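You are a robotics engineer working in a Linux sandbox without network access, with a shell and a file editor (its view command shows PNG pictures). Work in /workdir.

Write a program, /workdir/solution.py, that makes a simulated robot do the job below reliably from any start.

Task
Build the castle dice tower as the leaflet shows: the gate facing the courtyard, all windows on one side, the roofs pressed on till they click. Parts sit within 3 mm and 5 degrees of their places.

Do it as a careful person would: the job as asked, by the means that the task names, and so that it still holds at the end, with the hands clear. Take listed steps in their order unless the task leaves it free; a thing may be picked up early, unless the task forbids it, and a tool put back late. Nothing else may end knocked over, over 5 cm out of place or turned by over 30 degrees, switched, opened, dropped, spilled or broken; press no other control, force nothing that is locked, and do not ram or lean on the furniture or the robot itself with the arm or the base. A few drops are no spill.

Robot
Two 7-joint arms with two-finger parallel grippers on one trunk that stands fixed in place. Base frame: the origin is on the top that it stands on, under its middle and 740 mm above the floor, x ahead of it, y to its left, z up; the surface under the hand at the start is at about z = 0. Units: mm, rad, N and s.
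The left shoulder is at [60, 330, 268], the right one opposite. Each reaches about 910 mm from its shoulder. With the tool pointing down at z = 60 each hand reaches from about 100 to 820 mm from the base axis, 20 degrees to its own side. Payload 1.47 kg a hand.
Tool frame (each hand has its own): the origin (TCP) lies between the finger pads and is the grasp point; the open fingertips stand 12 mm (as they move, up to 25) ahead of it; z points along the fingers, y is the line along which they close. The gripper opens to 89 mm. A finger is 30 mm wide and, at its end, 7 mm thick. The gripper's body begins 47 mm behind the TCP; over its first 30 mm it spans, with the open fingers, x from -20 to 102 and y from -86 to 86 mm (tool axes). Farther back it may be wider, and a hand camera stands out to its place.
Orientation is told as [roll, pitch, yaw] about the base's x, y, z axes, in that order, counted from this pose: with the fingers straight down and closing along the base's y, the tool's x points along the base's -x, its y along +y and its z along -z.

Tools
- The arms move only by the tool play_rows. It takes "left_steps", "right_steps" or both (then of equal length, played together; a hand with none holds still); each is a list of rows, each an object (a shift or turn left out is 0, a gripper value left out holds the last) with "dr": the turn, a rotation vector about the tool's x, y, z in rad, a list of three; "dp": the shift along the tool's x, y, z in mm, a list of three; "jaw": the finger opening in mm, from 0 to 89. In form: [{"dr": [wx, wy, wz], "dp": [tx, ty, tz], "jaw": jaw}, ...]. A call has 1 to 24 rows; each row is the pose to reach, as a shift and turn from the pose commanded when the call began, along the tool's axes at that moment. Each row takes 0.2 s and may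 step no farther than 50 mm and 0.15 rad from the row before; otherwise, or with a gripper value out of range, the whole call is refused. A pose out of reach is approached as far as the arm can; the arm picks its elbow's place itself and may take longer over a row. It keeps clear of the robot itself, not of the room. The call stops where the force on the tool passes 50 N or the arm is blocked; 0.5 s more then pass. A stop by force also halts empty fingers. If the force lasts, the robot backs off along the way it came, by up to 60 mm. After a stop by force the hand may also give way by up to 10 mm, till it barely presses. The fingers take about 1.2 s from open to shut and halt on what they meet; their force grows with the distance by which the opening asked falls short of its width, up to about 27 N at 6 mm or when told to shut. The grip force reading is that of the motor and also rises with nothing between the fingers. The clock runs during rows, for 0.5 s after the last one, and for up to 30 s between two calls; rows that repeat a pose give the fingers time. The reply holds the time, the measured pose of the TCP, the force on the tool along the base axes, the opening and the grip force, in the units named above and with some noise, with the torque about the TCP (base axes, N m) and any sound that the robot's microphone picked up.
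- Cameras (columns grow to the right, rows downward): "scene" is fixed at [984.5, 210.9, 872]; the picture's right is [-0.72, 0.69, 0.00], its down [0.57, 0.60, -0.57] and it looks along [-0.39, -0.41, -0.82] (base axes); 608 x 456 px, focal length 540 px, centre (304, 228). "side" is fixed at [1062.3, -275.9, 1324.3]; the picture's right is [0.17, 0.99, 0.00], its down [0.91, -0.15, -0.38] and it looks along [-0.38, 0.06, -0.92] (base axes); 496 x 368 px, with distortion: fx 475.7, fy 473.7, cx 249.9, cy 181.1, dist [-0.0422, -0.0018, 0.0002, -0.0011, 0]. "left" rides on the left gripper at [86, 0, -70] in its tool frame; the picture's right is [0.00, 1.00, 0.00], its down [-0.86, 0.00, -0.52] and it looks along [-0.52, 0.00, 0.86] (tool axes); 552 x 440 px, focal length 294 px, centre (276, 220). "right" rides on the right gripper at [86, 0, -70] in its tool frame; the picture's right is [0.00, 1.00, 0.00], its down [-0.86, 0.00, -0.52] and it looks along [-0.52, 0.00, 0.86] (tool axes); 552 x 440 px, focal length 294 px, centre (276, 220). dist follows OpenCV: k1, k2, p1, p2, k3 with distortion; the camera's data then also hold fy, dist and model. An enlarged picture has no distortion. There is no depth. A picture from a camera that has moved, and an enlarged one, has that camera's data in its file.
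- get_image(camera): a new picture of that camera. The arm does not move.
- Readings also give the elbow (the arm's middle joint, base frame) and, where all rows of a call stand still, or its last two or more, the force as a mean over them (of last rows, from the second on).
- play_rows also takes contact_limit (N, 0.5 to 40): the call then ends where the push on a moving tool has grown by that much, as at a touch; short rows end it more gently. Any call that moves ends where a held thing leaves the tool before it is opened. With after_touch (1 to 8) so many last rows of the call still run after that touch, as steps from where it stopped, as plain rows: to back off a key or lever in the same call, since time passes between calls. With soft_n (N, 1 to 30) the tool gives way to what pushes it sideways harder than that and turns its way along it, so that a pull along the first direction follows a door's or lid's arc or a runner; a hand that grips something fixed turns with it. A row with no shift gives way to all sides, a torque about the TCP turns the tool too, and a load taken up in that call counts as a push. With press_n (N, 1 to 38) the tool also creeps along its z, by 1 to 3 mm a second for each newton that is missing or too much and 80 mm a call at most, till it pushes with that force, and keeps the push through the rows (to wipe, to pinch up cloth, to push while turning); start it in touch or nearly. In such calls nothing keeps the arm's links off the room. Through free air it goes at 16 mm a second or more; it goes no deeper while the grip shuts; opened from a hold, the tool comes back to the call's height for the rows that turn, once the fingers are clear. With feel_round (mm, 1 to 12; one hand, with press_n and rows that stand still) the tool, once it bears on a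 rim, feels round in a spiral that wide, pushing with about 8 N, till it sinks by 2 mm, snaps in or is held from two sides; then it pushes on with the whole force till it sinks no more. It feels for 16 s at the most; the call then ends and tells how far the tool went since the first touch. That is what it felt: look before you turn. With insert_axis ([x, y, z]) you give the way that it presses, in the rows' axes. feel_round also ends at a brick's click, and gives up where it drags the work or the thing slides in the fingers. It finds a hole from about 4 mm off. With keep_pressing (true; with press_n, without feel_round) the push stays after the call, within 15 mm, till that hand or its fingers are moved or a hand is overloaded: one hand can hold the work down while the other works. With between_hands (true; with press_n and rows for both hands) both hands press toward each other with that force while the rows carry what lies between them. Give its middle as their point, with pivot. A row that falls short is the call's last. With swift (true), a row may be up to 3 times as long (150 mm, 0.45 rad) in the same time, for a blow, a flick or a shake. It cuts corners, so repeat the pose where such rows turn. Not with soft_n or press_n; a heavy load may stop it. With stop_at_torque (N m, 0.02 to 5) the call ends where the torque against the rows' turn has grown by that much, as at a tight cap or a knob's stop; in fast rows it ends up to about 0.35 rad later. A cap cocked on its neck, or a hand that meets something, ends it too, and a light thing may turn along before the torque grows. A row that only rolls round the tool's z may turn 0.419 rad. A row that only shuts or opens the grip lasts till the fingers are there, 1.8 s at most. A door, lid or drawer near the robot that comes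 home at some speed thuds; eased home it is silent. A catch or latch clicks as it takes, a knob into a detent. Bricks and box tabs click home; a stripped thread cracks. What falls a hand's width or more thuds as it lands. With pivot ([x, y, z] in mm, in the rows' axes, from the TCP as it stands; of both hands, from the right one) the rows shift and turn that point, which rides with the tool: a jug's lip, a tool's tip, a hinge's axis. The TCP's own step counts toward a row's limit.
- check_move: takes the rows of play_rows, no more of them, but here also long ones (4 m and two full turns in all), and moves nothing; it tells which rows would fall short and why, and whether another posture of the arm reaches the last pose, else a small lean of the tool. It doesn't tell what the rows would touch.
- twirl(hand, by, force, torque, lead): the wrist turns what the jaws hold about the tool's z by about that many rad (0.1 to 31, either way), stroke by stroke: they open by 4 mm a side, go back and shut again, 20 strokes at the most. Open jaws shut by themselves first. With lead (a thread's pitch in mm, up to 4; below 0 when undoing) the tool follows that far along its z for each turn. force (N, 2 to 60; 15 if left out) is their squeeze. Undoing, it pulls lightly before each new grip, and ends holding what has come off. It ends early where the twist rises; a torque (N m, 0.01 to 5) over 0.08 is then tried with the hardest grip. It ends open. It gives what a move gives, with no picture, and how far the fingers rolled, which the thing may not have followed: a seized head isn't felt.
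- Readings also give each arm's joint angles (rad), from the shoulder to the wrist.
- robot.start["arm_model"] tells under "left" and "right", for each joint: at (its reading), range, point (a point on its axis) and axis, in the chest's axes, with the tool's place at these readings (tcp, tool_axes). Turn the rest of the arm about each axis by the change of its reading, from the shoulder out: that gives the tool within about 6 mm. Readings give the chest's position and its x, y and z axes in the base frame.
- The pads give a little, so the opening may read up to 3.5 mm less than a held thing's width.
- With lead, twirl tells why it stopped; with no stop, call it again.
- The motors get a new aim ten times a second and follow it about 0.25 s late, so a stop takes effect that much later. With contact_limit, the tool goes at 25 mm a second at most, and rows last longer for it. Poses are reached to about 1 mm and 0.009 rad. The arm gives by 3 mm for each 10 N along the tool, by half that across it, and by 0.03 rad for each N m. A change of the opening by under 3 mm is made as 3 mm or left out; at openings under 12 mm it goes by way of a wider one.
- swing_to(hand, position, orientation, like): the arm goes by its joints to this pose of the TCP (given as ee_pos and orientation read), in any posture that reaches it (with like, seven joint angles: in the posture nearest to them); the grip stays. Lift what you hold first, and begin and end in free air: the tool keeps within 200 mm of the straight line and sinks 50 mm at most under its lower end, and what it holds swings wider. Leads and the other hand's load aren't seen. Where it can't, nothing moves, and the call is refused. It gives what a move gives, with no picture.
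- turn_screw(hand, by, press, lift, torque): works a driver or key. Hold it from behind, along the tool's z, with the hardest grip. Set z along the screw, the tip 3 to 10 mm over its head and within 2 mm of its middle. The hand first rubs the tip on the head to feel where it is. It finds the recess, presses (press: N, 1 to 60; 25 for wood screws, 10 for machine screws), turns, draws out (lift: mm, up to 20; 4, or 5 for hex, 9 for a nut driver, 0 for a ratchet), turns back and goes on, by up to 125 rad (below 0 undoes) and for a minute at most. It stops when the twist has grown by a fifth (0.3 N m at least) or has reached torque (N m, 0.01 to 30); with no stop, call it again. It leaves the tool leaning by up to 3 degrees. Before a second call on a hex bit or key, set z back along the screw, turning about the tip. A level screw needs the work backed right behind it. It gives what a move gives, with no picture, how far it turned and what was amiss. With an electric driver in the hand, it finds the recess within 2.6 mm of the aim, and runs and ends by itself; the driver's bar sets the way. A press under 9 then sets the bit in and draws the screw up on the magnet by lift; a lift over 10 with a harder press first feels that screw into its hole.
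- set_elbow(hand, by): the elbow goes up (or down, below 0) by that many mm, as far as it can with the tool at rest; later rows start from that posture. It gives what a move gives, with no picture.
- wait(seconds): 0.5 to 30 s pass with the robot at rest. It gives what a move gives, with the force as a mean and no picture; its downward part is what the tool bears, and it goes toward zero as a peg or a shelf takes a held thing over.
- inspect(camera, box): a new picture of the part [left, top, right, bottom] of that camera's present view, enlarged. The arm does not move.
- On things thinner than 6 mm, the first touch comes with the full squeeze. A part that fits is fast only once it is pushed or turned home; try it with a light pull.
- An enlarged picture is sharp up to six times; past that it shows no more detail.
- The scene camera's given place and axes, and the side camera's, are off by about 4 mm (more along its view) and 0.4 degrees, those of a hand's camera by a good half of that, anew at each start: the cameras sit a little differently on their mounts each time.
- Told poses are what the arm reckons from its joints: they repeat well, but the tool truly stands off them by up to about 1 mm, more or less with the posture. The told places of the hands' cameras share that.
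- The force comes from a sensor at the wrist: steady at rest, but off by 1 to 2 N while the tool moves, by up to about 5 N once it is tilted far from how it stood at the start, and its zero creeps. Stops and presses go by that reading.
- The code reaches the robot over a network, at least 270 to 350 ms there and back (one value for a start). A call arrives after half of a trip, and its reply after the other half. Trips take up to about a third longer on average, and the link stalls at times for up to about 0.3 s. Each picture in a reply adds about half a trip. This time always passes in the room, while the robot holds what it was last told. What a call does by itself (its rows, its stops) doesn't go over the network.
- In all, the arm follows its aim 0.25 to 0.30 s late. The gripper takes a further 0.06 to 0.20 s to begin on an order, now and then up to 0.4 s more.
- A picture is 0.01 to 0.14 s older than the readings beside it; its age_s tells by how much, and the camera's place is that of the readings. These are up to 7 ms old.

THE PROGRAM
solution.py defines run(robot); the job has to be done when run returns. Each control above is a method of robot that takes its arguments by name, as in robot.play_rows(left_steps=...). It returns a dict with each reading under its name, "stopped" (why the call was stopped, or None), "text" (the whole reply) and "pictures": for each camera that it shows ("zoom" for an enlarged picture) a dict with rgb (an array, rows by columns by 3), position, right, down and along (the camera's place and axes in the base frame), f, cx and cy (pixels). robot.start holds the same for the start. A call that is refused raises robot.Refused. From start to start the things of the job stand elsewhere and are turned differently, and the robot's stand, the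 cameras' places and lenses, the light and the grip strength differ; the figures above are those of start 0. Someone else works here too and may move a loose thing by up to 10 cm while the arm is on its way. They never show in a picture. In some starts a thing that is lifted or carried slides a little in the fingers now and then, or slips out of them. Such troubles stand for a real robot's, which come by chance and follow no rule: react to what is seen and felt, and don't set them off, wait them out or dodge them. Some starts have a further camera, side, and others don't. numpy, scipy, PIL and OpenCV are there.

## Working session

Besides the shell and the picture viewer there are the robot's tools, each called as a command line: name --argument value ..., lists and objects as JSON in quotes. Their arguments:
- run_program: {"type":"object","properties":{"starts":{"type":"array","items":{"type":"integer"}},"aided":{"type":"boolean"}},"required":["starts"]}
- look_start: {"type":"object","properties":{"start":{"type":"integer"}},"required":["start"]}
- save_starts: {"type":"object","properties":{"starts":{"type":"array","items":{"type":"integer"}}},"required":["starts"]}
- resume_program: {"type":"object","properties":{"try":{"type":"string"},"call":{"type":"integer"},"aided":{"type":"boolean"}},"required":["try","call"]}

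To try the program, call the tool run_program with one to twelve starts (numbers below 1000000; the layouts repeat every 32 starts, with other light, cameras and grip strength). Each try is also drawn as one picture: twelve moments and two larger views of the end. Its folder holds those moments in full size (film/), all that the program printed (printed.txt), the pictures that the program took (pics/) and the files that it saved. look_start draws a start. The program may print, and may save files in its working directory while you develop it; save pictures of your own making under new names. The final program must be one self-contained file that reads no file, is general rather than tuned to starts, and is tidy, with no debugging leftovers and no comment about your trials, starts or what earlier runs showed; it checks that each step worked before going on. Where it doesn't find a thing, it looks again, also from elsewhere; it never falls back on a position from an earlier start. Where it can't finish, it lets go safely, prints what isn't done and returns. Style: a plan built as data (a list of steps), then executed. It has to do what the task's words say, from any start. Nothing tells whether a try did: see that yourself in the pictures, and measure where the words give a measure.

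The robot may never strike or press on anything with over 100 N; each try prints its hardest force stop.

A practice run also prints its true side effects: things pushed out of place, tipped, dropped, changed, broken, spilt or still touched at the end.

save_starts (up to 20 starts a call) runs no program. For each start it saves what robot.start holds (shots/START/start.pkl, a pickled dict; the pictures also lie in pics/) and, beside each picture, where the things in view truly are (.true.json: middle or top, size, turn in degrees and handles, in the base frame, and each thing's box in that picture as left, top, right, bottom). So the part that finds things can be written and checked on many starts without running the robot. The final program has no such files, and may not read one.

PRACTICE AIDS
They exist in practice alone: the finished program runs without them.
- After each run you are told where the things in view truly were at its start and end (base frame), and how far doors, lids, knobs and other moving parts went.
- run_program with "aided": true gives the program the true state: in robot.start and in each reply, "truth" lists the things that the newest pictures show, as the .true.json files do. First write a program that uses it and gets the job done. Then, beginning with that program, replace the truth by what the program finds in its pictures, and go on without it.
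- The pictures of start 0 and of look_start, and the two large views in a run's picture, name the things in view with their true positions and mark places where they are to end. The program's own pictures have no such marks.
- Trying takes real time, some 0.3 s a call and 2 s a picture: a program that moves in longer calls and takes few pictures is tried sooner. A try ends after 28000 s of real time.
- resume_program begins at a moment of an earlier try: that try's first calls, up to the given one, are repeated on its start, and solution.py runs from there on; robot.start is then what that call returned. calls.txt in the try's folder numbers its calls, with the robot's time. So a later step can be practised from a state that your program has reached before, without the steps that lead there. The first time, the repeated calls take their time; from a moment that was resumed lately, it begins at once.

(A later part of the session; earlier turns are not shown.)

```bash
cd /workdir; cat > solution.py <<'E'
import numpy as np
def run(robot):
    for box in [(85,55,325,285),(90,100,170,170),(150,85,230,160),(200,70,290,150),(100,150,190,230),(170,130,260,210),(230,110,320,190),(110,200,200,280),(180,180,270,260),(235,160,325,240),
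                (270,205,380,310),(120,260,230,360),(180,290,290,390),(60,300,160,390),(105,345,205,440),(340,150,450,240),(395,185,510,265)]:
        r=robot.inspect(camera='scene',box=list(box))
        p=r['pictures']['zoom']
        print(box,p['rgb'].shape,p['f'],p['cx'],p['cy'],r['t'])
    print(r['text']); print(r.keys()); print(p.keys())
E
```

```text
(no output)
```

run_program --starts '[2]' --aided true

```text
start 2: the program crashed; ended at 1 s after 1 calls; force stops 0; side effects: none; picture: runs/004_start2/film.png
truly, at the start (base frame, mm): castle courtyard middle [519.0, -167.0, 7.0], turned 155.0 degrees; grey gatehouse middle [491.0, -446.0, 34.0], turned 94.0 degrees; beige storey middle [620.0, -557.0, 28.0], turned 94.0 degrees; purple storey middle [610.0, -437.0, 28.0], turned 94.0 degrees; battlement crown middle [500.0, -566.0, 24.0], turned 94.0 degrees; long rampart middle [650.0, 50.0, 21.0], turned 90.0 degrees; long rampart middle [595.0, 50.0, 21.0], turned 90.0 degrees; short rampart middle [650.0, 170.0, 21.0], turned 180.0 degrees; corner pillar middle [465.0, 0.0, 26.0], turned 90.0 degrees; red pennant middle [465.0, 125.0, 30.0], turned 90.0 degrees; corner pillar middle [465.0, 55.0, 26.0], turned 90.0 degrees; yellow pennant middle [465.0, 190.0, 30.0], turned 90.0 degrees; blue turret roof middle [533.0, 5.0, 17.0], turned 90.0 degrees; blue turret roof middle [559.0, 73.0, 11.0], turned 76.0 degrees; blue turret roof middle [533.0, 115.0, 17.0], turned 90.0 degrees; blue turret roof middle [533.0, 170.0, 17.0], turned 90.0 degrees
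truly, at the end (base frame, mm): castle courtyard middle [519.0, -167.0, 7.0], turned 155.0 degrees; grey gatehouse middle [491.0, -446.0, 34.0], turned 94.0 degrees; beige storey middle [620.0, -557.0, 28.0], turned 94.0 degrees; purple storey middle [610.0, -437.0, 28.0], turned 94.0 degrees; battlement crown middle [500.0, -566.0, 24.0], turned 94.0 degrees; long rampart middle [650.0, 50.0, 21.0], turned 90.0 degrees; long rampart middle [595.0, 50.0, 21.0], turned 90.0 degrees; short rampart middle [650.0, 170.0, 21.0], turned 180.0 degrees; corner pillar middle [465.0, 0.0, 26.0], turned 90.0 degrees; red pennant middle [465.0, 125.0, 30.0], turned 90.0 degrees; corner pillar middle [465.0, 55.0, 26.0], turned 90.0 degrees; yellow pennant middle [465.0, 190.0, 30.0], turned 90.0 degrees; blue turret roof middle [533.0, 5.0, 17.0], turned 90.0 degrees; blue turret roof middle [559.0, 73.0, 11.0], turned 76.0 degrees; blue turret roof middle [533.0, 115.0, 17.0], turned 90.0 degrees; blue turret roof middle [533.0, 170.0, 17.0], turned 90.0 degrees
Traceback (most recent call last):
  File "solution.py", line 7, in run
    print(box,p['rgb'].shape,p['f'],p['cx'],p['cy'],r['t'])
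                                                    ~^^^^^
KeyError: 't'
```

```bash
cd /workdir; sed -i "s/,r\['t'\])/)/" solution.py
```

```text
(no output)
```

run_program --starts '[2]' --aided true

```text
start 2: the program ran to its end; ended at 9 s after 17 calls; force stops 0; side effects: none; picture: runs/005_start2/film.png
truly, at the start (base frame, mm): castle courtyard middle [519.0, -167.0, 7.0], turned 155.0 degrees; grey gatehouse middle [491.0, -446.0, 34.0], turned 94.0 degrees; beige storey middle [620.0, -557.0, 28.0], turned 94.0 degrees; purple storey middle [610.0, -437.0, 28.0], turned 94.0 degrees; battlement crown middle [500.0, -566.0, 24.0], turned 94.0 degrees; long rampart middle [650.0, 50.0, 21.0], turned 90.0 degrees; long rampart middle [595.0, 50.0, 21.0], turned 90.0 degrees; short rampart middle [650.0, 170.0, 21.0], turned 180.0 degrees; corner pillar middle [465.0, 0.0, 26.0], turned 90.0 degrees; red pennant middle [465.0, 125.0, 30.0], turned 90.0 degrees; corner pillar middle [465.0, 55.0, 26.0], turned 90.0 degrees; yellow pennant middle [465.0, 190.0, 30.0], turned 90.0 degrees; blue turret roof middle [533.0, 5.0, 17.0], turned 90.0 degrees; blue turret roof middle [559.0, 73.0, 11.0], turned 76.0 degrees; blue turret roof middle [533.0, 115.0, 17.0], turned 90.0 degrees; blue turret roof middle [533.0, 170.0, 17.0], turned 90.0 degrees
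truly, at the end (base frame, mm): castle courtyard middle [519.0, -167.0, 7.0], turned 155.0 degrees; grey gatehouse middle [491.0, -446.0, 34.0], turned 94.0 degrees; beige storey middle [620.0, -557.0, 28.0], turned 94.0 degrees; purple storey middle [610.0, -437.0, 28.0], turned 94.0 degrees; battlement crown middle [500.0, -566.0, 24.0], turned 94.0 degrees; long rampart middle [650.0, 50.0, 21.0], turned 90.0 degrees; long rampart middle [595.0, 50.0, 21.0], turned 90.0 degrees; short rampart middle [650.0, 170.0, 21.0], turned 180.0 degrees; corner pillar middle [465.0, 0.0, 26.0], turned 90.0 degrees; red pennant middle [465.0, 125.0, 30.0], turned 90.0 degrees; corner pillar middle [465.0, 55.0, 26.0], turned 90.0 degrees; yellow pennant middle [465.0, 190.0, 30.0], turned 90.0 degrees; blue turret roof middle [533.0, 5.0, 17.0], turned 90.0 degrees; blue turret roof middle [559.0, 73.0, 11.0], turned 76.0 degrees; blue turret roof middle [533.0, 115.0, 17.0], turned 90.0 degrees; blue turret roof middle [533.0, 170.0, 17.0], turned 90.0 degrees
(85, 55, 325, 285) (456, 608, 3) 1172.9 500.3 343.0
(90, 100, 170, 170) (456, 608, 3) 3853.8 1437.5 833.8
(150, 85, 230, 160) (456, 608, 3) 3596.9 997.1 869.4
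(200, 70, 290, 150) (456, 608, 3) 3372.1 640.3 900.6
(100, 150, 190, 230) (456, 608, 3) 3372.1 1210.3 444.6
(170, 130, 260, 210) (456, 608, 3) 3372.1 811.3 558.6
(230, 110, 320, 190) (456, 608, 3) 3372.1 469.3 672.6
(110, 200, 200, 280) (456, 608, 3) 3372.1 1153.3 159.6
(180, 180, 270, 260) (456, 608, 3) 3372.1 754.3 273.6
(235, 160, 325, 240) (456, 608, 3) 3372.1 440.8 387.6
(270, 205, 380, 310) (456, 608, 3) 2569.2 212.8 99.9
(120, 260, 230, 360) (456, 608, 3) 2697.7 892.2 -145.9
(180, 290, 290, 390) (456, 608, 3) 2697.7 618.6 -282.7
(60, 300, 160, 390) (456, 608, 3) 2997.4 1286.9 -364.8
(105, 345, 205, 440) (456, 608, 3) 2839.7 1019.2 -561.6
(340, 150, 450, 240) (456, 608, 3) 2997.4 -157.1 395.2
(395, 185, 510, 265) (456, 608, 3) 3127.7 -481.1 243.9
5.29 times; it has an f, cx and cy of its own
dict_keys(['stopped', 'text', '5.29 times; it has an f, cx and cy of its own', 'truth', 'pictures'])
dict_keys(['position', 'right', 'down', 'along', 'f', 'cx', 'cy', 'age_s', 'rgb'])
```

```bash
cd /workdir; ls runs/005_start2 runs/005_start2/pics; cat > tmp/mm.py <<'E'
import sys,cv2,numpy as np
out=sys.argv[1]; n=int(sys.argv[2]); fs=sys.argv[3:]
ims=[cv2.imread(f) for f in fs]
h,w=ims[0].shape[:2]
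ims=[cv2.resize(i,(w,h)) for i in ims]
for i,f in zip(ims,fs): cv2.putText(i,f.split('/')[-1][:-4],(5,20),0,.6,(0,0,255),2)
while len(ims)%n: ims.append(ims[0]*0)
cv2.imwrite(out,np.vstack([np.hstack(ims[i:i+n]) for i in range(0,len(ims),n)]))
E
cd runs/005_start2/pics; F=($(ls *zoom.png)); python3 ../../../tmp/mm.py ../../../tmp/a.png 3 ${F[@]:1:9}; python3 ../../../tmp/mm.py ../../../tmp/b.png 3 ${F[@]:10:7} ${F[0]}
```

```text
runs/005_start2:
calls.txt
film
film.png
pics
printed.txt
solution.py

runs/005_start2/pics:
000_left.json
000_left.png
000_right.json
000_right.png
000_scene.json
000_scene.png
000_side.json
000_side.png
001_zoom.json
001_zoom.png
002_zoom.json
002_zoom.png
003_zoom.json
003_zoom.png
004_zoom.json
004_zoom.png
005_zoom.json
005_zoom.png
006_zoom.json
006_zoom.png
007_zoom.json
007_zoom.png
008_zoom.json
008_zoom.png
009_zoom.json
009_zoom.png
010_zoom.json
010_zoom.png
011_zoom.json
011_zoom.png
013_zoom.json
013_zoom.png
014_zoom.json
014_zoom.png
015_zoom.json
015_zoom.png
016_zoom.json
016_zoom.png
017_zoom.json
017_zoom.png
018_zoom.json
018_zoom.png
```

View /workdir/tmp/a.png

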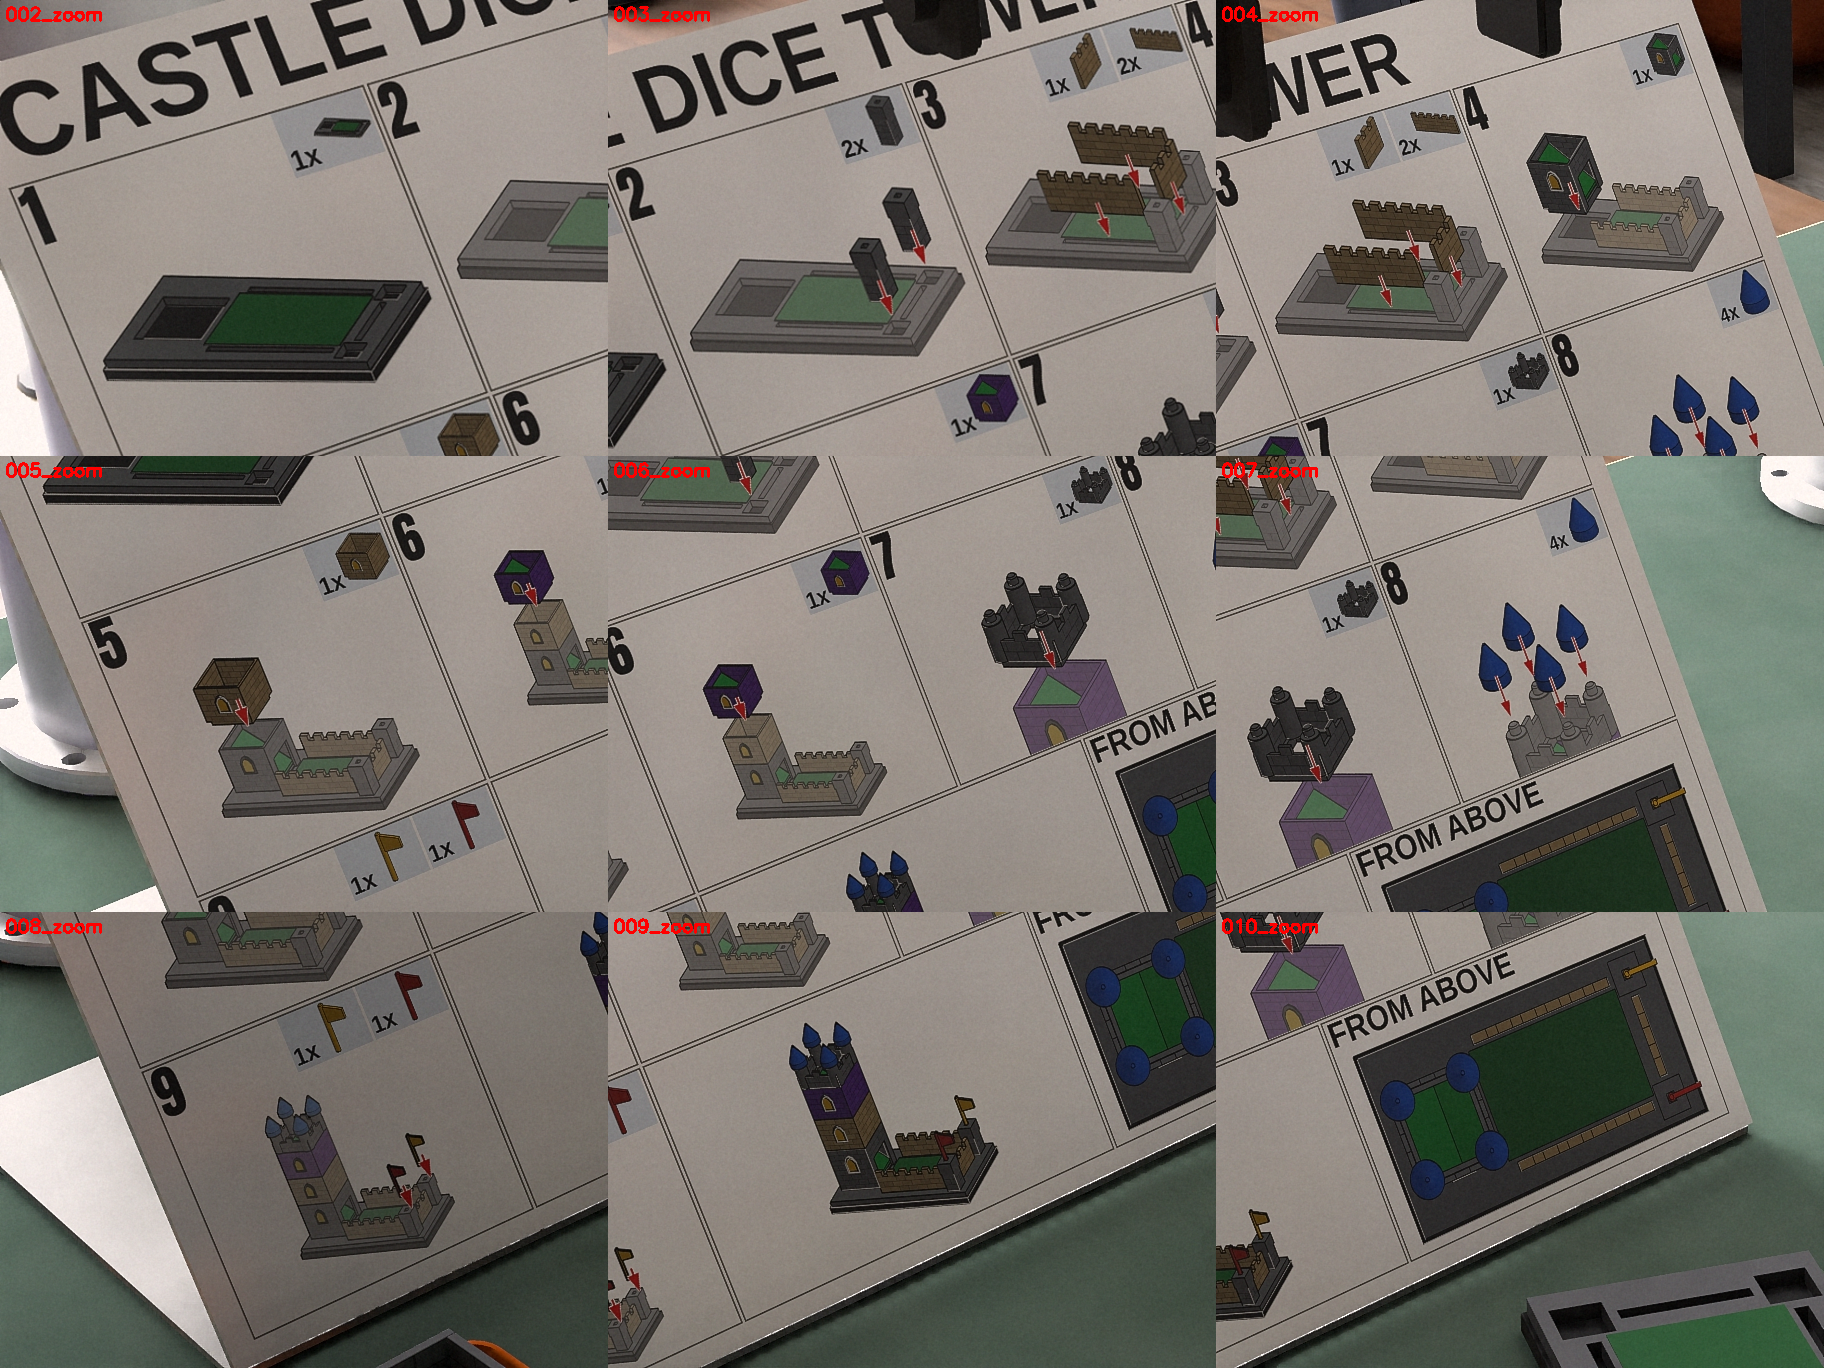

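View /workdir/tmp/b.png

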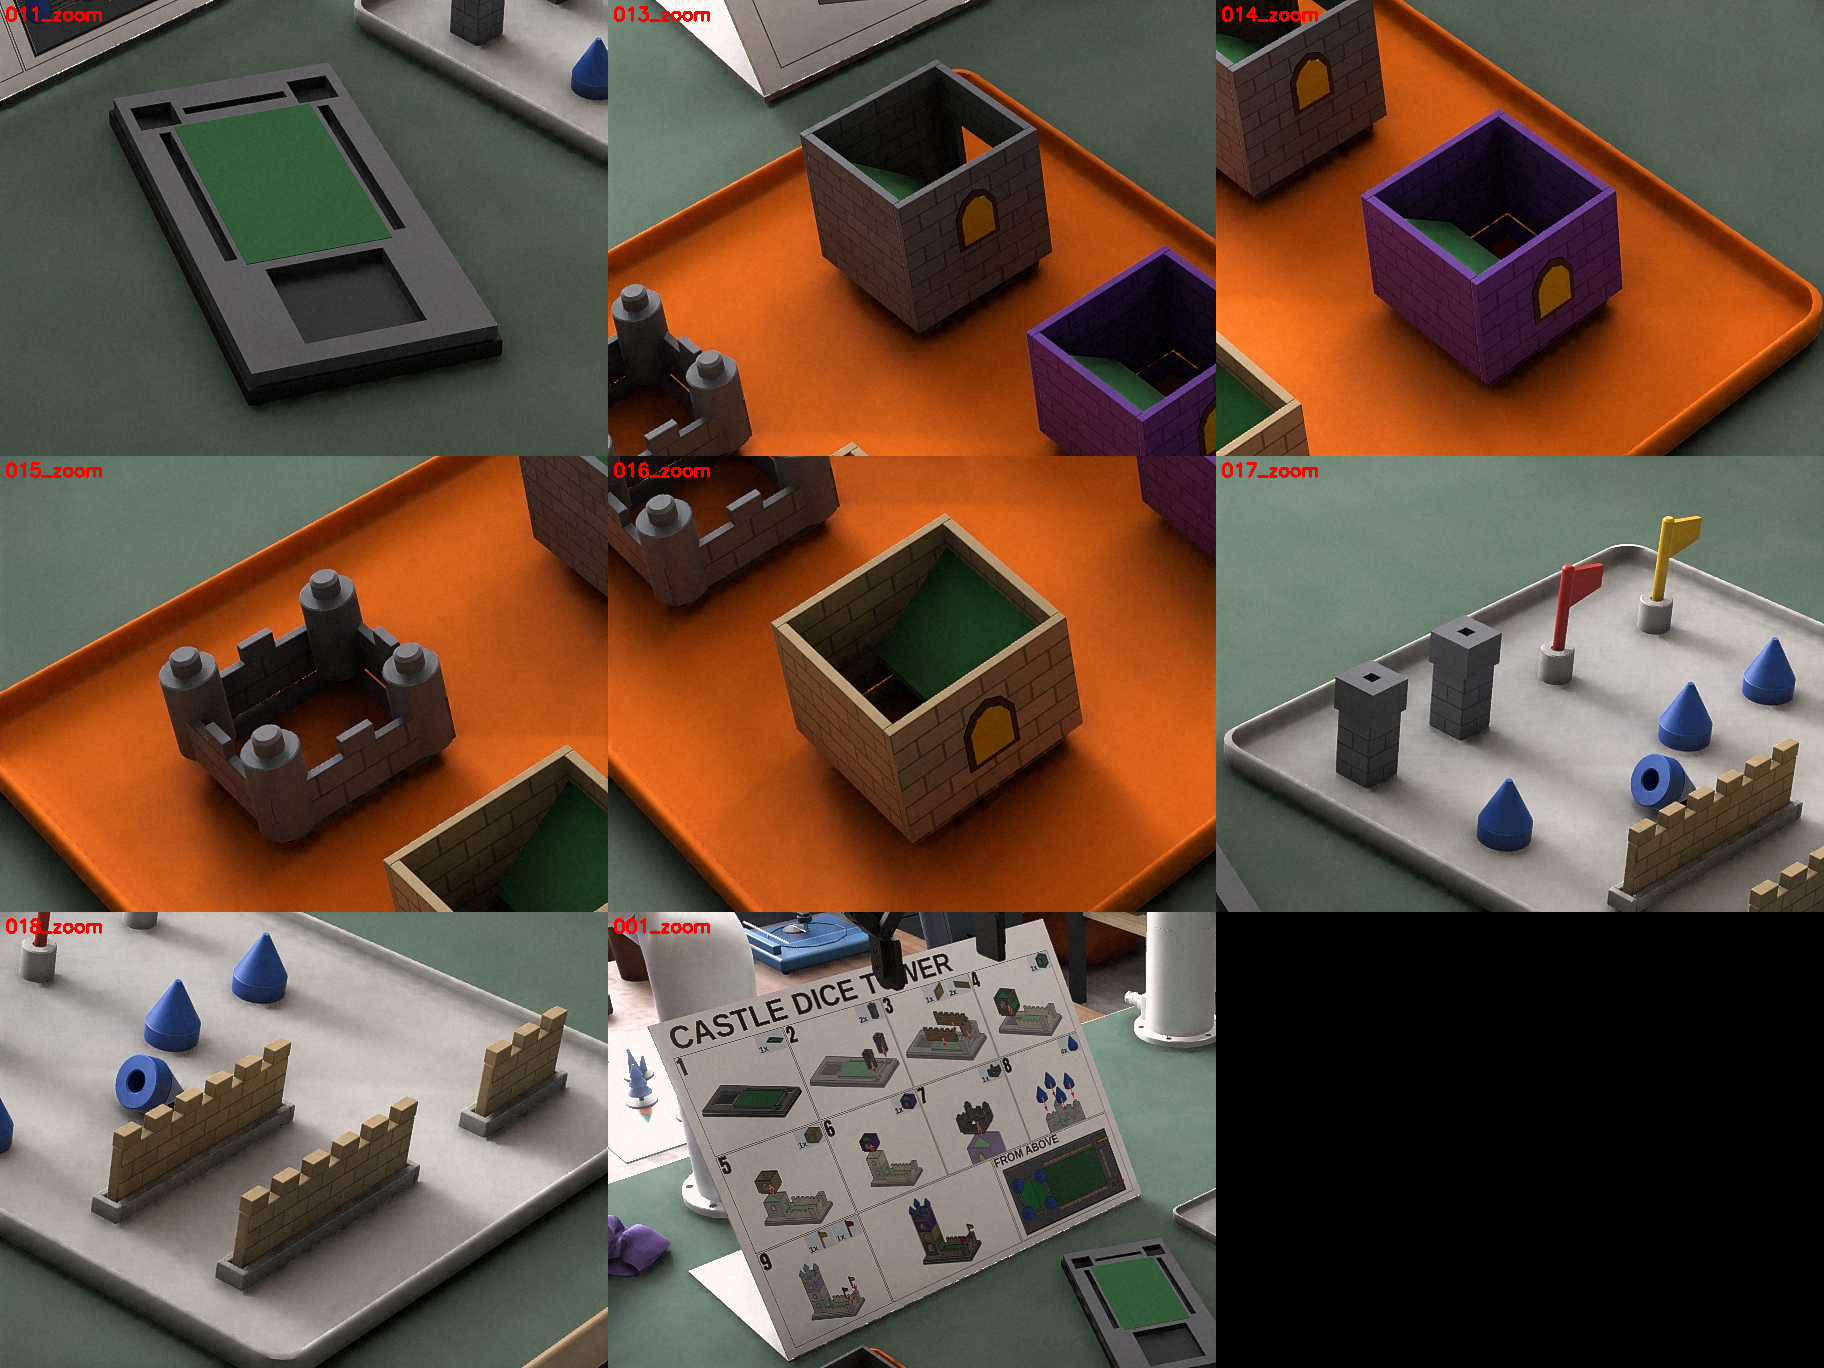

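View /workdir/runs/005_start2/film.png

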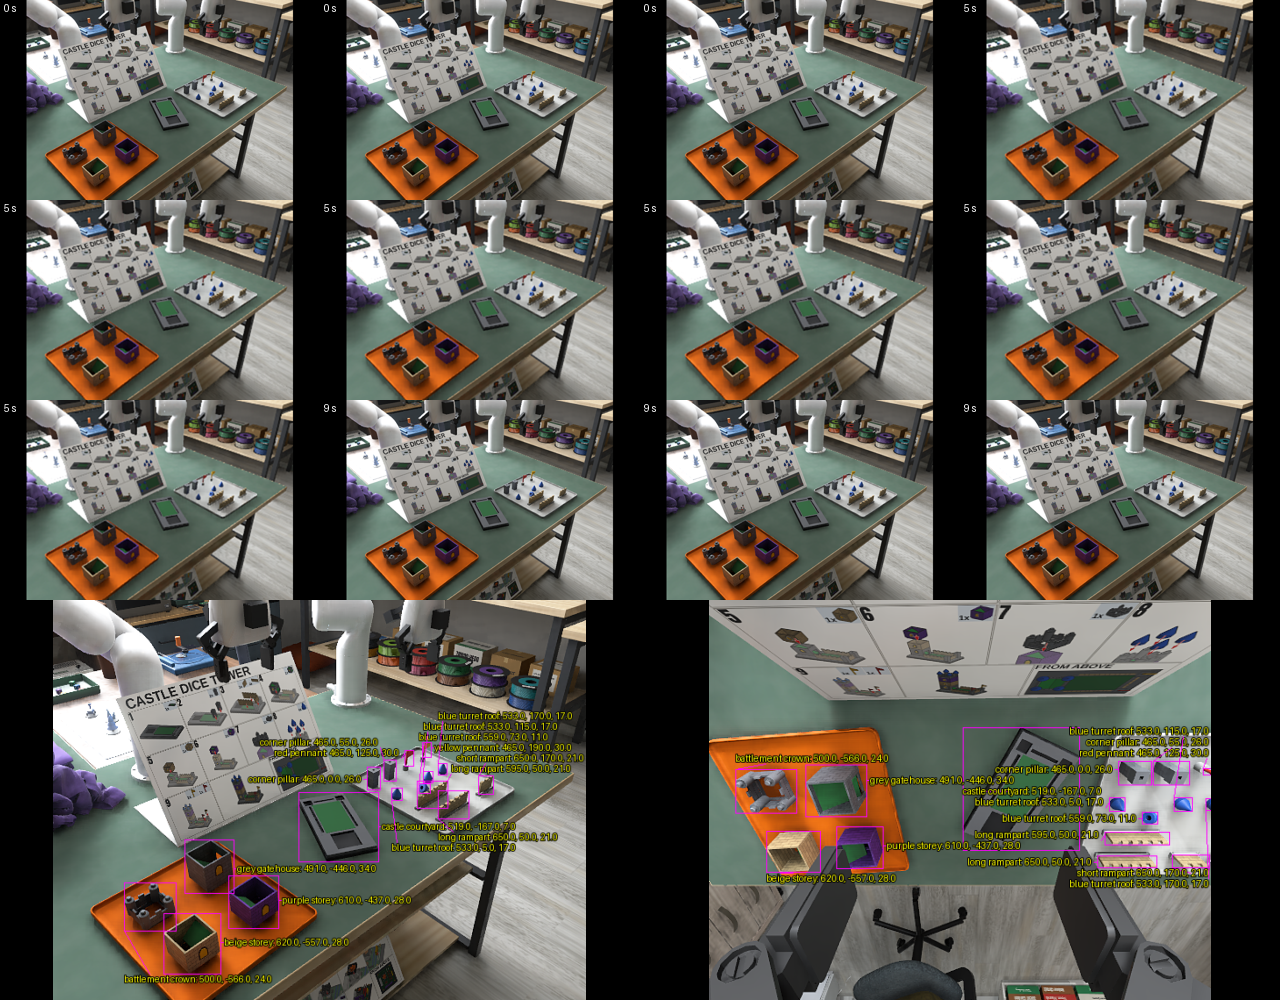

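```bash
cd /workdir; mkdir -p dev; cat > dev/base.py <<'E'
import numpy as np, cv2, pickle
from scipy.spatial.transform import Rotation as Rot
DOWN=np.diag([-1.,1,-1])
def rz(a): return Rot.from_euler('z',a).as_matrix()
def pose(r,h):
    return np.array(r[h+'_ee_pos'],float), Rot.from_euler('xyz',r[h+'_orientation']).as_matrix()@DOWN
class A:
    def __init__(s,robot): s.robot=robot; s.r=robot.start; s.log=[]
    def go(s,h,p,R,jaw=None,step=40,**kw):
        p0,R0=pose(s.r,h)
        dp=R0.T@(np.array(p,float)-p0); dr=Rot.from_matrix(R0.T@R).as_rotvec()
        n=int(max(1,np.ceil(np.linalg.norm(dp)/step),np.ceil(np.linalg.norm(dr)/.14)))
        rows=[dict(dp=list(dp*(i+1)/n),dr=list(dr*(i+1)/n)) for i in range(n)]
        if jaw is not None:
            for r in rows: r['jaw']=jaw
        s.r=s.robot.play_rows(**{h+'_steps':rows},**kw)
        p1,R1=pose(s.r,h)
        print('go',h,np.round(p,1),'err',np.round(p1-p,2),np.round(Rot.from_matrix(R1@R.T).as_rotvec(),4),s.r['stopped'],list(s.r.get('pictures',{})),s.r['t'],s.r[h+'_joint angles'])
        return s.r
    def pic(s,h,box=None):
        if box is None: r=s.robot.get_image(camera=h); p=r['pictures'][h]
        else: r=s.robot.inspect(camera=h,box=box); p=r['pictures']['zoom']
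        s.log.append(dict(pic=p,pose=pose(s.r,h) if h in('left','right') else None,h=h))
        return r
    def save(s): pickle.dump(s.log,open('log.pkl','wb'))
E
cat dev/base.py > solution.py; cat >> solution.py <<'E'
import time
def run(robot):
    a=A(robot)
    t0=time.time()
    C=np.array([556.,-203,14])
    r=a.go('right',[520,-203,300],DOWN); print(r['text']); print(r.keys())
    r=robot.wait(seconds=1); print(r['text'])
    r=a.pic('right'); print(r['text'],r.keys())
    # camera looking straight down
    for yaw,tilt,d in [(0,31,190),(0,0,170),(90,0,170),(180,0,170),(180,31,190),(-90,0,170),(0,31,130)]:
        R=rz(np.radians(yaw))@Rot.from_euler('y',np.radians(tilt)).as_matrix()@DOWN
        al=R@np.array([-.517,0,.856]); cam=C-al*d
        p=cam-R@np.array([86,0,-70.])
        if yaw==-90: a.go('right',[540,-203,150],rz(1.5)@DOWN);a.go('right',[540,-203,150],DOWN); R=rz(np.radians(-25))@DOWN;al=R@np.array([-.517,0,.856]); cam=C-al*d; p=cam-R@np.array([86,0,-70.])
        a.go('right',p,R); a.go('right',p,R)
        a.pic('right')
        for b in ([60,110,280,330],[272,110,492,330],[166,20,386,220],[166,220,386,420]) : a.pic('right',b)
        print(time.time()-t0)
    a.save()
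E
```

```text
(no output)
```

run_program --starts '[0]' --aided true

```text
start 0: the program ran to its end; ended at 46 s after 54 calls; force stops 0; side effects: dicetower leaflet is still touched; picture: runs/006_start0/film.png
truly, at the start (base frame, mm): castle courtyard middle [556.0, -203.0, 7.0], turned 81.0 degrees; grey gatehouse middle [491.0, -430.0, 34.0], turned 92.0 degrees; beige storey middle [614.0, -546.0, 28.0], turned 92.0 degrees; purple storey middle [611.0, -426.0, 28.0], turned 92.0 degrees; battlement crown middle [494.0, -550.0, 24.0], turned 92.0 degrees; long rampart middle [650.0, 50.0, 21.0], turned 90.0 degrees; long rampart middle [595.0, 50.0, 21.0], turned 90.0 degrees; short rampart middle [650.0, 170.0, 21.0], turned 180.0 degrees; corner pillar middle [465.0, 0.0, 26.0], turned 90.0 degrees; red pennant middle [465.0, 125.0, 30.0], turned 90.0 degrees; corner pillar middle [465.0, 55.0, 26.0], turned 90.0 degrees; yellow pennant middle [465.0, 190.0, 30.0], turned 90.0 degrees; blue turret roof middle [533.0, 5.0, 17.0], turned 90.0 degrees; blue turret roof middle [511.0, 48.0, 11.0], turned -99.0 degrees; blue turret roof middle [542.0, 94.0, 11.0], turned -59.0 degrees; blue turret roof middle [533.0, 170.0, 17.0], turned 90.0 degrees
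truly, at the end (base frame, mm): castle courtyard middle [556.0, -203.0, 7.0], turned 81.0 degrees; grey gatehouse middle [491.0, -430.0, 34.0], turned 92.0 degrees; beige storey middle [614.0, -546.0, 28.0], turned 92.0 degrees; purple storey middle [611.0, -426.0, 28.0], turned 92.0 degrees; battlement crown middle [494.0, -550.0, 24.0], turned 92.0 degrees; long rampart middle [650.0, 50.0, 21.0], turned 90.0 degrees; long rampart middle [595.0, 50.0, 21.0], turned 90.0 degrees; short rampart middle [650.0, 170.0, 21.0], turned 180.0 degrees; corner pillar middle [465.0, 0.0, 26.0], turned 90.0 degrees; red pennant middle [465.0, 125.0, 30.0], turned 90.0 degrees; corner pillar middle [465.0, 55.0, 26.0], turned 90.0 degrees; yellow pennant middle [465.0, 190.0, 30.0], turned 90.0 degrees; blue turret roof middle [533.0, 5.0, 17.0], turned 90.0 degrees; blue turret roof middle [511.0, 48.0, 11.0], turned -99.0 degrees; blue turret roof middle [542.0, 94.0, 11.0], turned -59.0 degrees; blue turret roof middle [533.0, 170.0, 17.0], turned 90.0 degrees
 is now the measured one [] 19.1 [-0.901, 0.972, 1.396, 1.983, -1.065, 1.201, -3.07]
26.459704160690308
go right [ 557.9 -203.    89.5] err [-2.39 -0.6   5.68] [ 0.0119 -0.0138 -2.2686] stopped in row 2 (right hand): the arm was blocked (upper arm on something outside); the commanded pose is now the measured one [] 22.6 [-0.904, 0.988, 1.414, 1.977, -1.082, 1.223, -3.072]
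go right [ 557.9 -203.    89.5] err [-2.39 -0.9   7.38] [ 0.0101 -0.0215 -2.2615] stopped in row 2 (right hand): the arm was blocked (upper arm on something outside); the commanded pose is now the measured one [] 23.6 [-0.904, 0.995, 1.422, 1.977, -1.093, 1.236, -3.072]
36.8894784450531
go right [ 518.8 -203.    99.7] err [37.03 -1.4  -0.51] [ 0.6184  0.2553 -2.1798] stopped in row 2 (right hand): the arm was blocked (upper arm on something outside); the commanded pose is now the measured one [] 27.5 [-0.908, 1.002, 1.436, 1.977, -1.108, 1.251, -3.07]
go right [ 518.8 -203.    99.7] err [37.63 -2.    2.69] [ 0.6152  0.2454 -2.1729] stopped in row 2 (right hand): the arm was blocked (upper arm on something outside); the commanded pose is now the measured one [] 29.8 [-0.908, 1.018, 1.452, 1.972, -1.124, 1.278, -3.068]
48.34725737571716
go right [ 540 -203  150] err [ 17.4  -2.5 -46.7] [-0.0259 -0.0411 -0.6027] stopped in row 2 (right hand): the arm was blocked (upper arm on something outside); the commanded pose is now the measured one [] 33.4 [-0.906, 1.018, 1.456, 1.972, -1.133, 1.283, -3.067]
go right [ 540 -203  150] err [ 0.4 -0.1 -0.6] [ 0.003 -0.002 -0.004] None [] 35.6 [-0.979, 0.852, 1.506, 1.993, -0.911, 1.246, -2.258]
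go right [ 554.3 -202.2   89.5] err [-0.49 -0.2  -0.02] [-0.0055  0.0048  0.0033] None [] 37.3 [-0.85, 0.846, 1.295, 1.984, -0.941, 1.108, -1.836]
go right [ 554.3 -202.2   89.5] err [-0.29  0.2  -0.02] [ 0.0019 -0.0031  0.0053] None [] 38.5 [-0.864, 0.862, 1.311, 1.991, -0.96, 1.108, -1.827]
62.35998177528381
go right [ 593.4 -203.    39.7] err [-18.97   0.3   30.89] [-0.0626 -0.3024 -0.2265] stopped in row 4 (right hand): the arm was blocked (upper arm on something outside); the commanded pose is now the measured one [] 42.6 [-0.674, 1.033, 1.216, 1.665, -0.841, 1.368, -2.162]
go right [ 593.4 -203.    39.7] err [-15.57   0.3   32.49] [-0.0651 -0.2871 -0.2099] stopped in row 2 (right hand): the arm was blocked (upper arm on something outside); the commanded pose is now the measured one [] 43.7 [-0.648, 1.04, 1.208, 1.625, -0.831, 1.398, -2.189]
72.28338479995728
```

```bash
cd /workdir; head -70 runs/006_start0/printed.txt | cut -c1-400; ls runs/006_start0; head -5 runs/006_start0/calls.txt
```

```text
go right [ 520 -203  300] err [ 1.1  0.1 -0.6] [ 0.     0.002 -0.002] None [] 2.0 [1.037, -0.003, -0.768, 1.838, -0.003, 1.309, -2.869]
t: 2.0
left_ee_pos: [384.1, 76.7, 297.0]
left_orientation: [0.0, -0.002, 0.0]
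left_wrist_force: [0.1, 0.0, 0.1]
left_moment: [0.0, 0.01, 0.0]
left_opening: 88.9
left_gripper_force: 0.2
left_joint angles: [0.693, -0.229, -0.026, 2.084, -0.007, 1.286, -2.473]
left_elbow: [49.0, 341.0, 565.1]
right_ee_pos: [521.1, -202.9, 299.4]
right_orientation: [0.0, 0.002, -0.002]
right_wrist_force: [0.2, 0.0, -0.3]
right_moment: [0.0, 0.03, 0.01]
right_opening: 88.9
right_gripper_force: 0.1
right_joint angles: [1.037, -0.003, -0.768, 1.838, -0.003, 1.309, -2.869]
right_elbow: [110.1, -317.0, 560.9]
right joints allow a turn about the tool's z of: [5.934, -0.175]
chest position: [0.0, 0.1, 268.1]
chest axes: [[1.0, 0.0001, 0.0], [-0.0001, 1.0, 0.0], [0.0, 0.0, 1.0]]
dict_keys(['stopped', 'text', 't', 'left_ee_pos', 'left_orientation', 'left_wrist_force', 'left_moment', 'left_opening', 'left_gripper_force', 'left_joint angles', 'left_elbow', 'right_ee_pos', 'right_orientation', 'right_wrist_force', 'right_moment', 'right_opening', 'right_gripper_force', 'right_joint angles', 'right_elbow', "right joints allow a turn about the tool's z of", 'chest position', 'c
t: 3.8
left_ee_pos: [384.0, 76.7, 297.0]
left_orientation: [0.0, 0.0, 0.0]
left_wrist_force: [0.1, 0.0, -0.1]
left_mean force: [0.02, 0.04, -0.01]
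left_moment: [0.0, 0.01, 0.0]
left_opening: 88.9
left_gripper_force: 0.2
left_joint angles: [0.693, -0.229, -0.026, 2.084, -0.007, 1.286, -2.473]
left_elbow: [49.0, 341.0, 565.1]
right_ee_pos: [520.6, -202.6, 299.7]
right_orientation: [0.0, 0.0, -0.002]
right_wrist_force: [0.0, -0.1, 0.0]
right_mean force: [0.18, 0.05, -0.06]
right_moment: [0.01, 0.0, 0.0]
right_opening: 88.9
right_gripper_force: 0.0
right_joint angles: [1.038, -0.007, -0.766, 1.84, -0.005, 1.307, -2.868]
right_elbow: [110.1, -318.0, 561.1]
chest position: [0.0, 0.1, 268.1]
chest axes: [[1.0, 0.0, 0.0], [0.0, 1.0, 0.0], [0.0, 0.0, 1.0]]
taken dict_keys(['stopped', 'text', 'taken', 'truth', 'pictures'])
go right [ 593.2 -203.    99.7] err [-0.53  0.    0.19] [ 0.0034 -0.      0.0029] None [] 6.6 [0.33, 0.906, -0.251, 1.073, 0.26, 1.726, -3.06]
go right [ 593.2 -203.    99.7] err [-0.53 -0.1   0.89] [ 0.0017 -0.002   0.005 ] None [] 7.7 [0.33, 0.904, -0.251, 1.075, 0.26, 1.724, -3.06]
11.187508344650269
go right [ 554.1 -203.    89.5] err [ 0.39  0.4  -0.22] [-0.004  0.003 -0.009] None [] 11.9 [0.557, 0.339, -0.318, 2.051, 0.145, 0.778, -2.981]
go right [ 554.1 -203.    89.5] err [ 0.09  0.4  -0.42] [ 0.002 -0.002  0.005] None [] 13.0 [0.552, 0.333, -0.314, 2.059, 0.147, 0.768, -2.998]
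17.373317003250122
go right [ 556.  -204.9   89.5] err [-2.    2.29  1.08] [ 0.0052 -0.0064 -0.7258] stopped in row 8 (right hand): the arm was blocked (upper arm on something outside); the commanded pose is now the measured one [] 17.9 [-0.892, 0.932, 1.365, 1.99, -1.028, 1.161, -3.07]
go right [ 556.  -204.9   89.5] err [-1.4   1.59  3.58] [ 0.0023 -0.0085 -0.7088] stopped in row 2 (right hand): the arm was blocked (upper arm on something outside); the commanded pose is now the measured one [] 19.1 [-0.901, 0.972, 1.396, 1.983, -1.065, 1.201, -3.07]
26.459704160690308
go right [ 557.9 -203.    89.5] err [-2.39 -0.6   5.68] [ 0.0119 -0.0138 -2.2686] stopped in row 2 (right hand): the arm was blocked (upper arm on something outside); the commanded pose is now the measured one [] 22.6 [-0.904, 0.988, 1.414, 1.977, -1.082, 1.223, -3.072]
go right [ 557.9 -203.    89.5] err [-2.39 -0.9   7.38] [ 0.0101 -0.0215 -2.2615] stopped in row 2 (right hand): the arm was blocked (upper arm on something outside); the commanded pose is now the measured one [] 23.6 [-0.904, 0.995, 1.422, 1.977, -1.093, 1.236, -3.072]
36.8894784450531
go right [ 518.8 -203.    99.7] err [37.03 -1.4  -0.51] [ 0.6184  0.2553 -2.1798] stopped in row 2 (right hand): the arm was blocked (upper arm on something outside); the commanded pose is now the measured one [] 27.5 [-0.908, 1.002, 1.436, 1.977, -1.108, 1.251, -3.07]
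go right [ 518.8 -203.    99.7] err [37.63 -2.    2.69] [ 0.6152  0.2454 -2.1729] stopped in row 2 (right hand): the arm was blocked (upper arm on something outside); the commanded pose is now the measured one [] 29.8 [-0.908, 1.018, 1.452, 1.972, -1.124, 1.278, -3.068]
48.34725737571716
go right [ 540 -203  150] err [ 17.4  -2.5 -46.7] [-0.0259 -0.0411 -0.6027] stopped in row 2 (right hand): the arm was blocked (upper arm on something outside); the commanded pose is now the measured one [] 33.4 [-0.906, 1.018, 1.456, 1.972, -1.133, 1.283, -3.067]
go right [ 540 -203  150] err [ 0.4 -0.1 -0.6] [ 0.003 -0.002 -0.004] None [] 35.6 [-0.979, 0.852, 1.506, 1.993, -0.911, 1.246, -2.258]
go right [ 554.3 -202.2   89.5] err [-0.49 -0.2  -0.02] [-0.0055  0.0048  0.0033] None [] 37.3 [-0.85, 0.846, 1.295, 1.984, -0.941, 1.108, -1.836]
go right [ 554.3 -202.2   89.5] err [-0.29  0.2  -0.02] [ 0.0019 -0.0031  0.0053] None [] 38.5 [-0.864, 0.862, 1.311, 1.991, -0.96, 1.108, -1.827]
62.35998177528381
go right [ 593.4 -203.    39.7] err [-18.97   0.3   30.89] [-0.0626 -0.3024 -0.2265] stopped in row 4 (right hand): the arm was blocked (upper arm on something outside); the commanded pose is now the measured one [] 42.6 [-0.674, 1.033, 1.216, 1.665, -0.841, 1.368, -2.162]
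go right [ 593.4 -203.    39.7] err [-15.57   0.3   32.49] [-0.0651 -0.2871 -0.2099] stopped in row 2 (right hand): the arm was blocked (upper arm on something outside); the commanded pose is now the measured one [] 43.7 [-0.648, 1.04, 1.208, 1.625, -0.831, 1.398, -2.189]
72.28338479995728
calls.txt
film
film.png
log.pkl
pics
printed.txt
solution.py
1 2.0 s play_rows
2 3.8 s wait
3 4.1 s get_image
4 6.6 s play_rows
5 7.7 s play_rows
```

View /workdir/runs/006_start0/film.png

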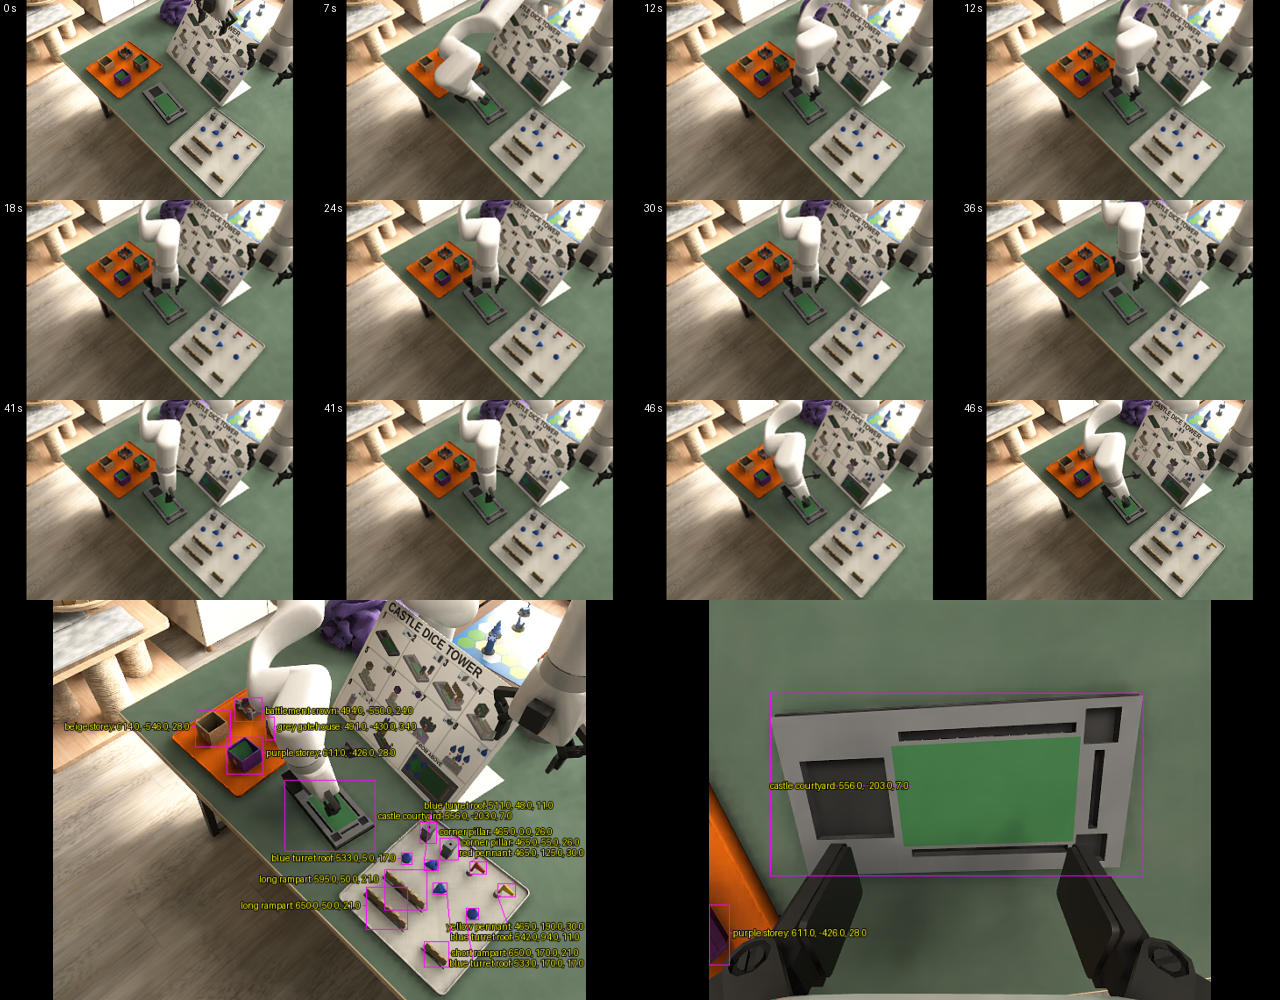

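```bash
cd /workdir; cat > tmp/leaf.py <<'E'
import json,numpy as np
from scipy.optimize import least_squares
c=json.load(open('runs/005_start2/pics/001_zoom.json'))
P=np.array(c['position']);M=np.array([c['right'],c['down'],c['along']])
def proj(X): q=(X-P)@M.T; return np.c_[q[:,0]/q[:,2]*c['f']+c['cx'],q[:,1]/q[:,2]*c['f']+c['cy']]
def pts(x):
    x0,y0,a,w,l,t,b=x
    u=np.array([-np.sin(a),np.cos(a),0]);n=np.array([np.cos(a),np.sin(a),0]);v=-n*np.sin(t)+np.array([0,0,np.cos(t)])
    o=np.array([x0,y0,0])
    return np.array([o-u*w/2+v*l,o+u*w/2+v*l,o+u*w/2,o-u*w/2,o-u*w/2-n*b])
obs=np.array([(40,113),(436,7),(533,283),(181,448),(82,360)])
r=least_squares(lambda x:(proj(pts(x))-obs).ravel(),[370,-200,0,320,240,.4,100])
print(r.x,r.fun,pts(r.x))
import pickle
d=pickle.load(open('shots/0/start.pkl','rb'))
for h in('left','right'):
    m=d['arm_model'][h]; p=np.array(m['point']); print(np.linalg.norm(np.diff(np.r_[p,[m['tcp']]],axis=0),axis=1))
E
python3 tmp/leaf.py; python3 - <<'E'
import pickle,cv2,numpy as np
ims=[]
for s in range(32):
    d=pickle.load(open(f'/workdir/shots/{s}/start.pkl','rb'))
    c=d['pictures']['side']
    # top view
    X,Y=np.meshgrid(np.arange(-100,900,3.),np.arange(-750,600,3.),indexing='ij')
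    Q=np.stack([X,Y,0*X],-1)-c['position']
    q=Q@np.array([c['right'],c['down'],c['along']]).T
    x,y=q[...,0]/q[...,2],q[...,1]/q[...,2]
    r2=x*x+y*y;k=c.get('dist',[0]*5);s_=1+k[0]*r2+k[1]*r2*r2
    im=cv2.remap(c['rgb'][...,::-1],(x*s_*c['f']+c['cx']).astype('f4'),(y*s_*c.get('fy',c['f'])+c['cy']).astype('f4'),1)
    cv2.putText(im,str(s),(5,25),0,1,(0,0,255),2);ims.append(im)
sel=[0,1,2,3,6,10,14,17,19,25,28,29]
cv2.imwrite('/workdir/tmp/a.png',np.vstack([np.hstack([ims[j] for j in sel[i:i+4]]) for i in range(0,12,4)]))
E
```

```text
[ 3.59434649e+02 -2.25654243e+02  1.01092034e-02  4.22888477e+02
  3.02765916e+02  5.19540459e-01  1.87030659e+02] [ 0.36613187  0.1755715  -0.29958438 -0.29757877  0.09607995 -0.31331799
 -0.53691011  0.67957097  0.36363608 -0.40045451] [[ 211.26221527 -438.60724263  262.81517333]
 [ 206.98722245  -15.74037378  262.81517333]
 [ 357.29715309  -14.22080836    0.        ]
 [ 361.57214591 -437.0876772     0.        ]
 [ 174.55104376 -438.97837597    0.        ]]
[  0.         293.0718342   52.51618798 351.12147471   0.
 123.21339213 149.80003338]
[  0.         293.01244001  52.51190341 351.14324712   0.
 123.13736232 149.80003338]
```

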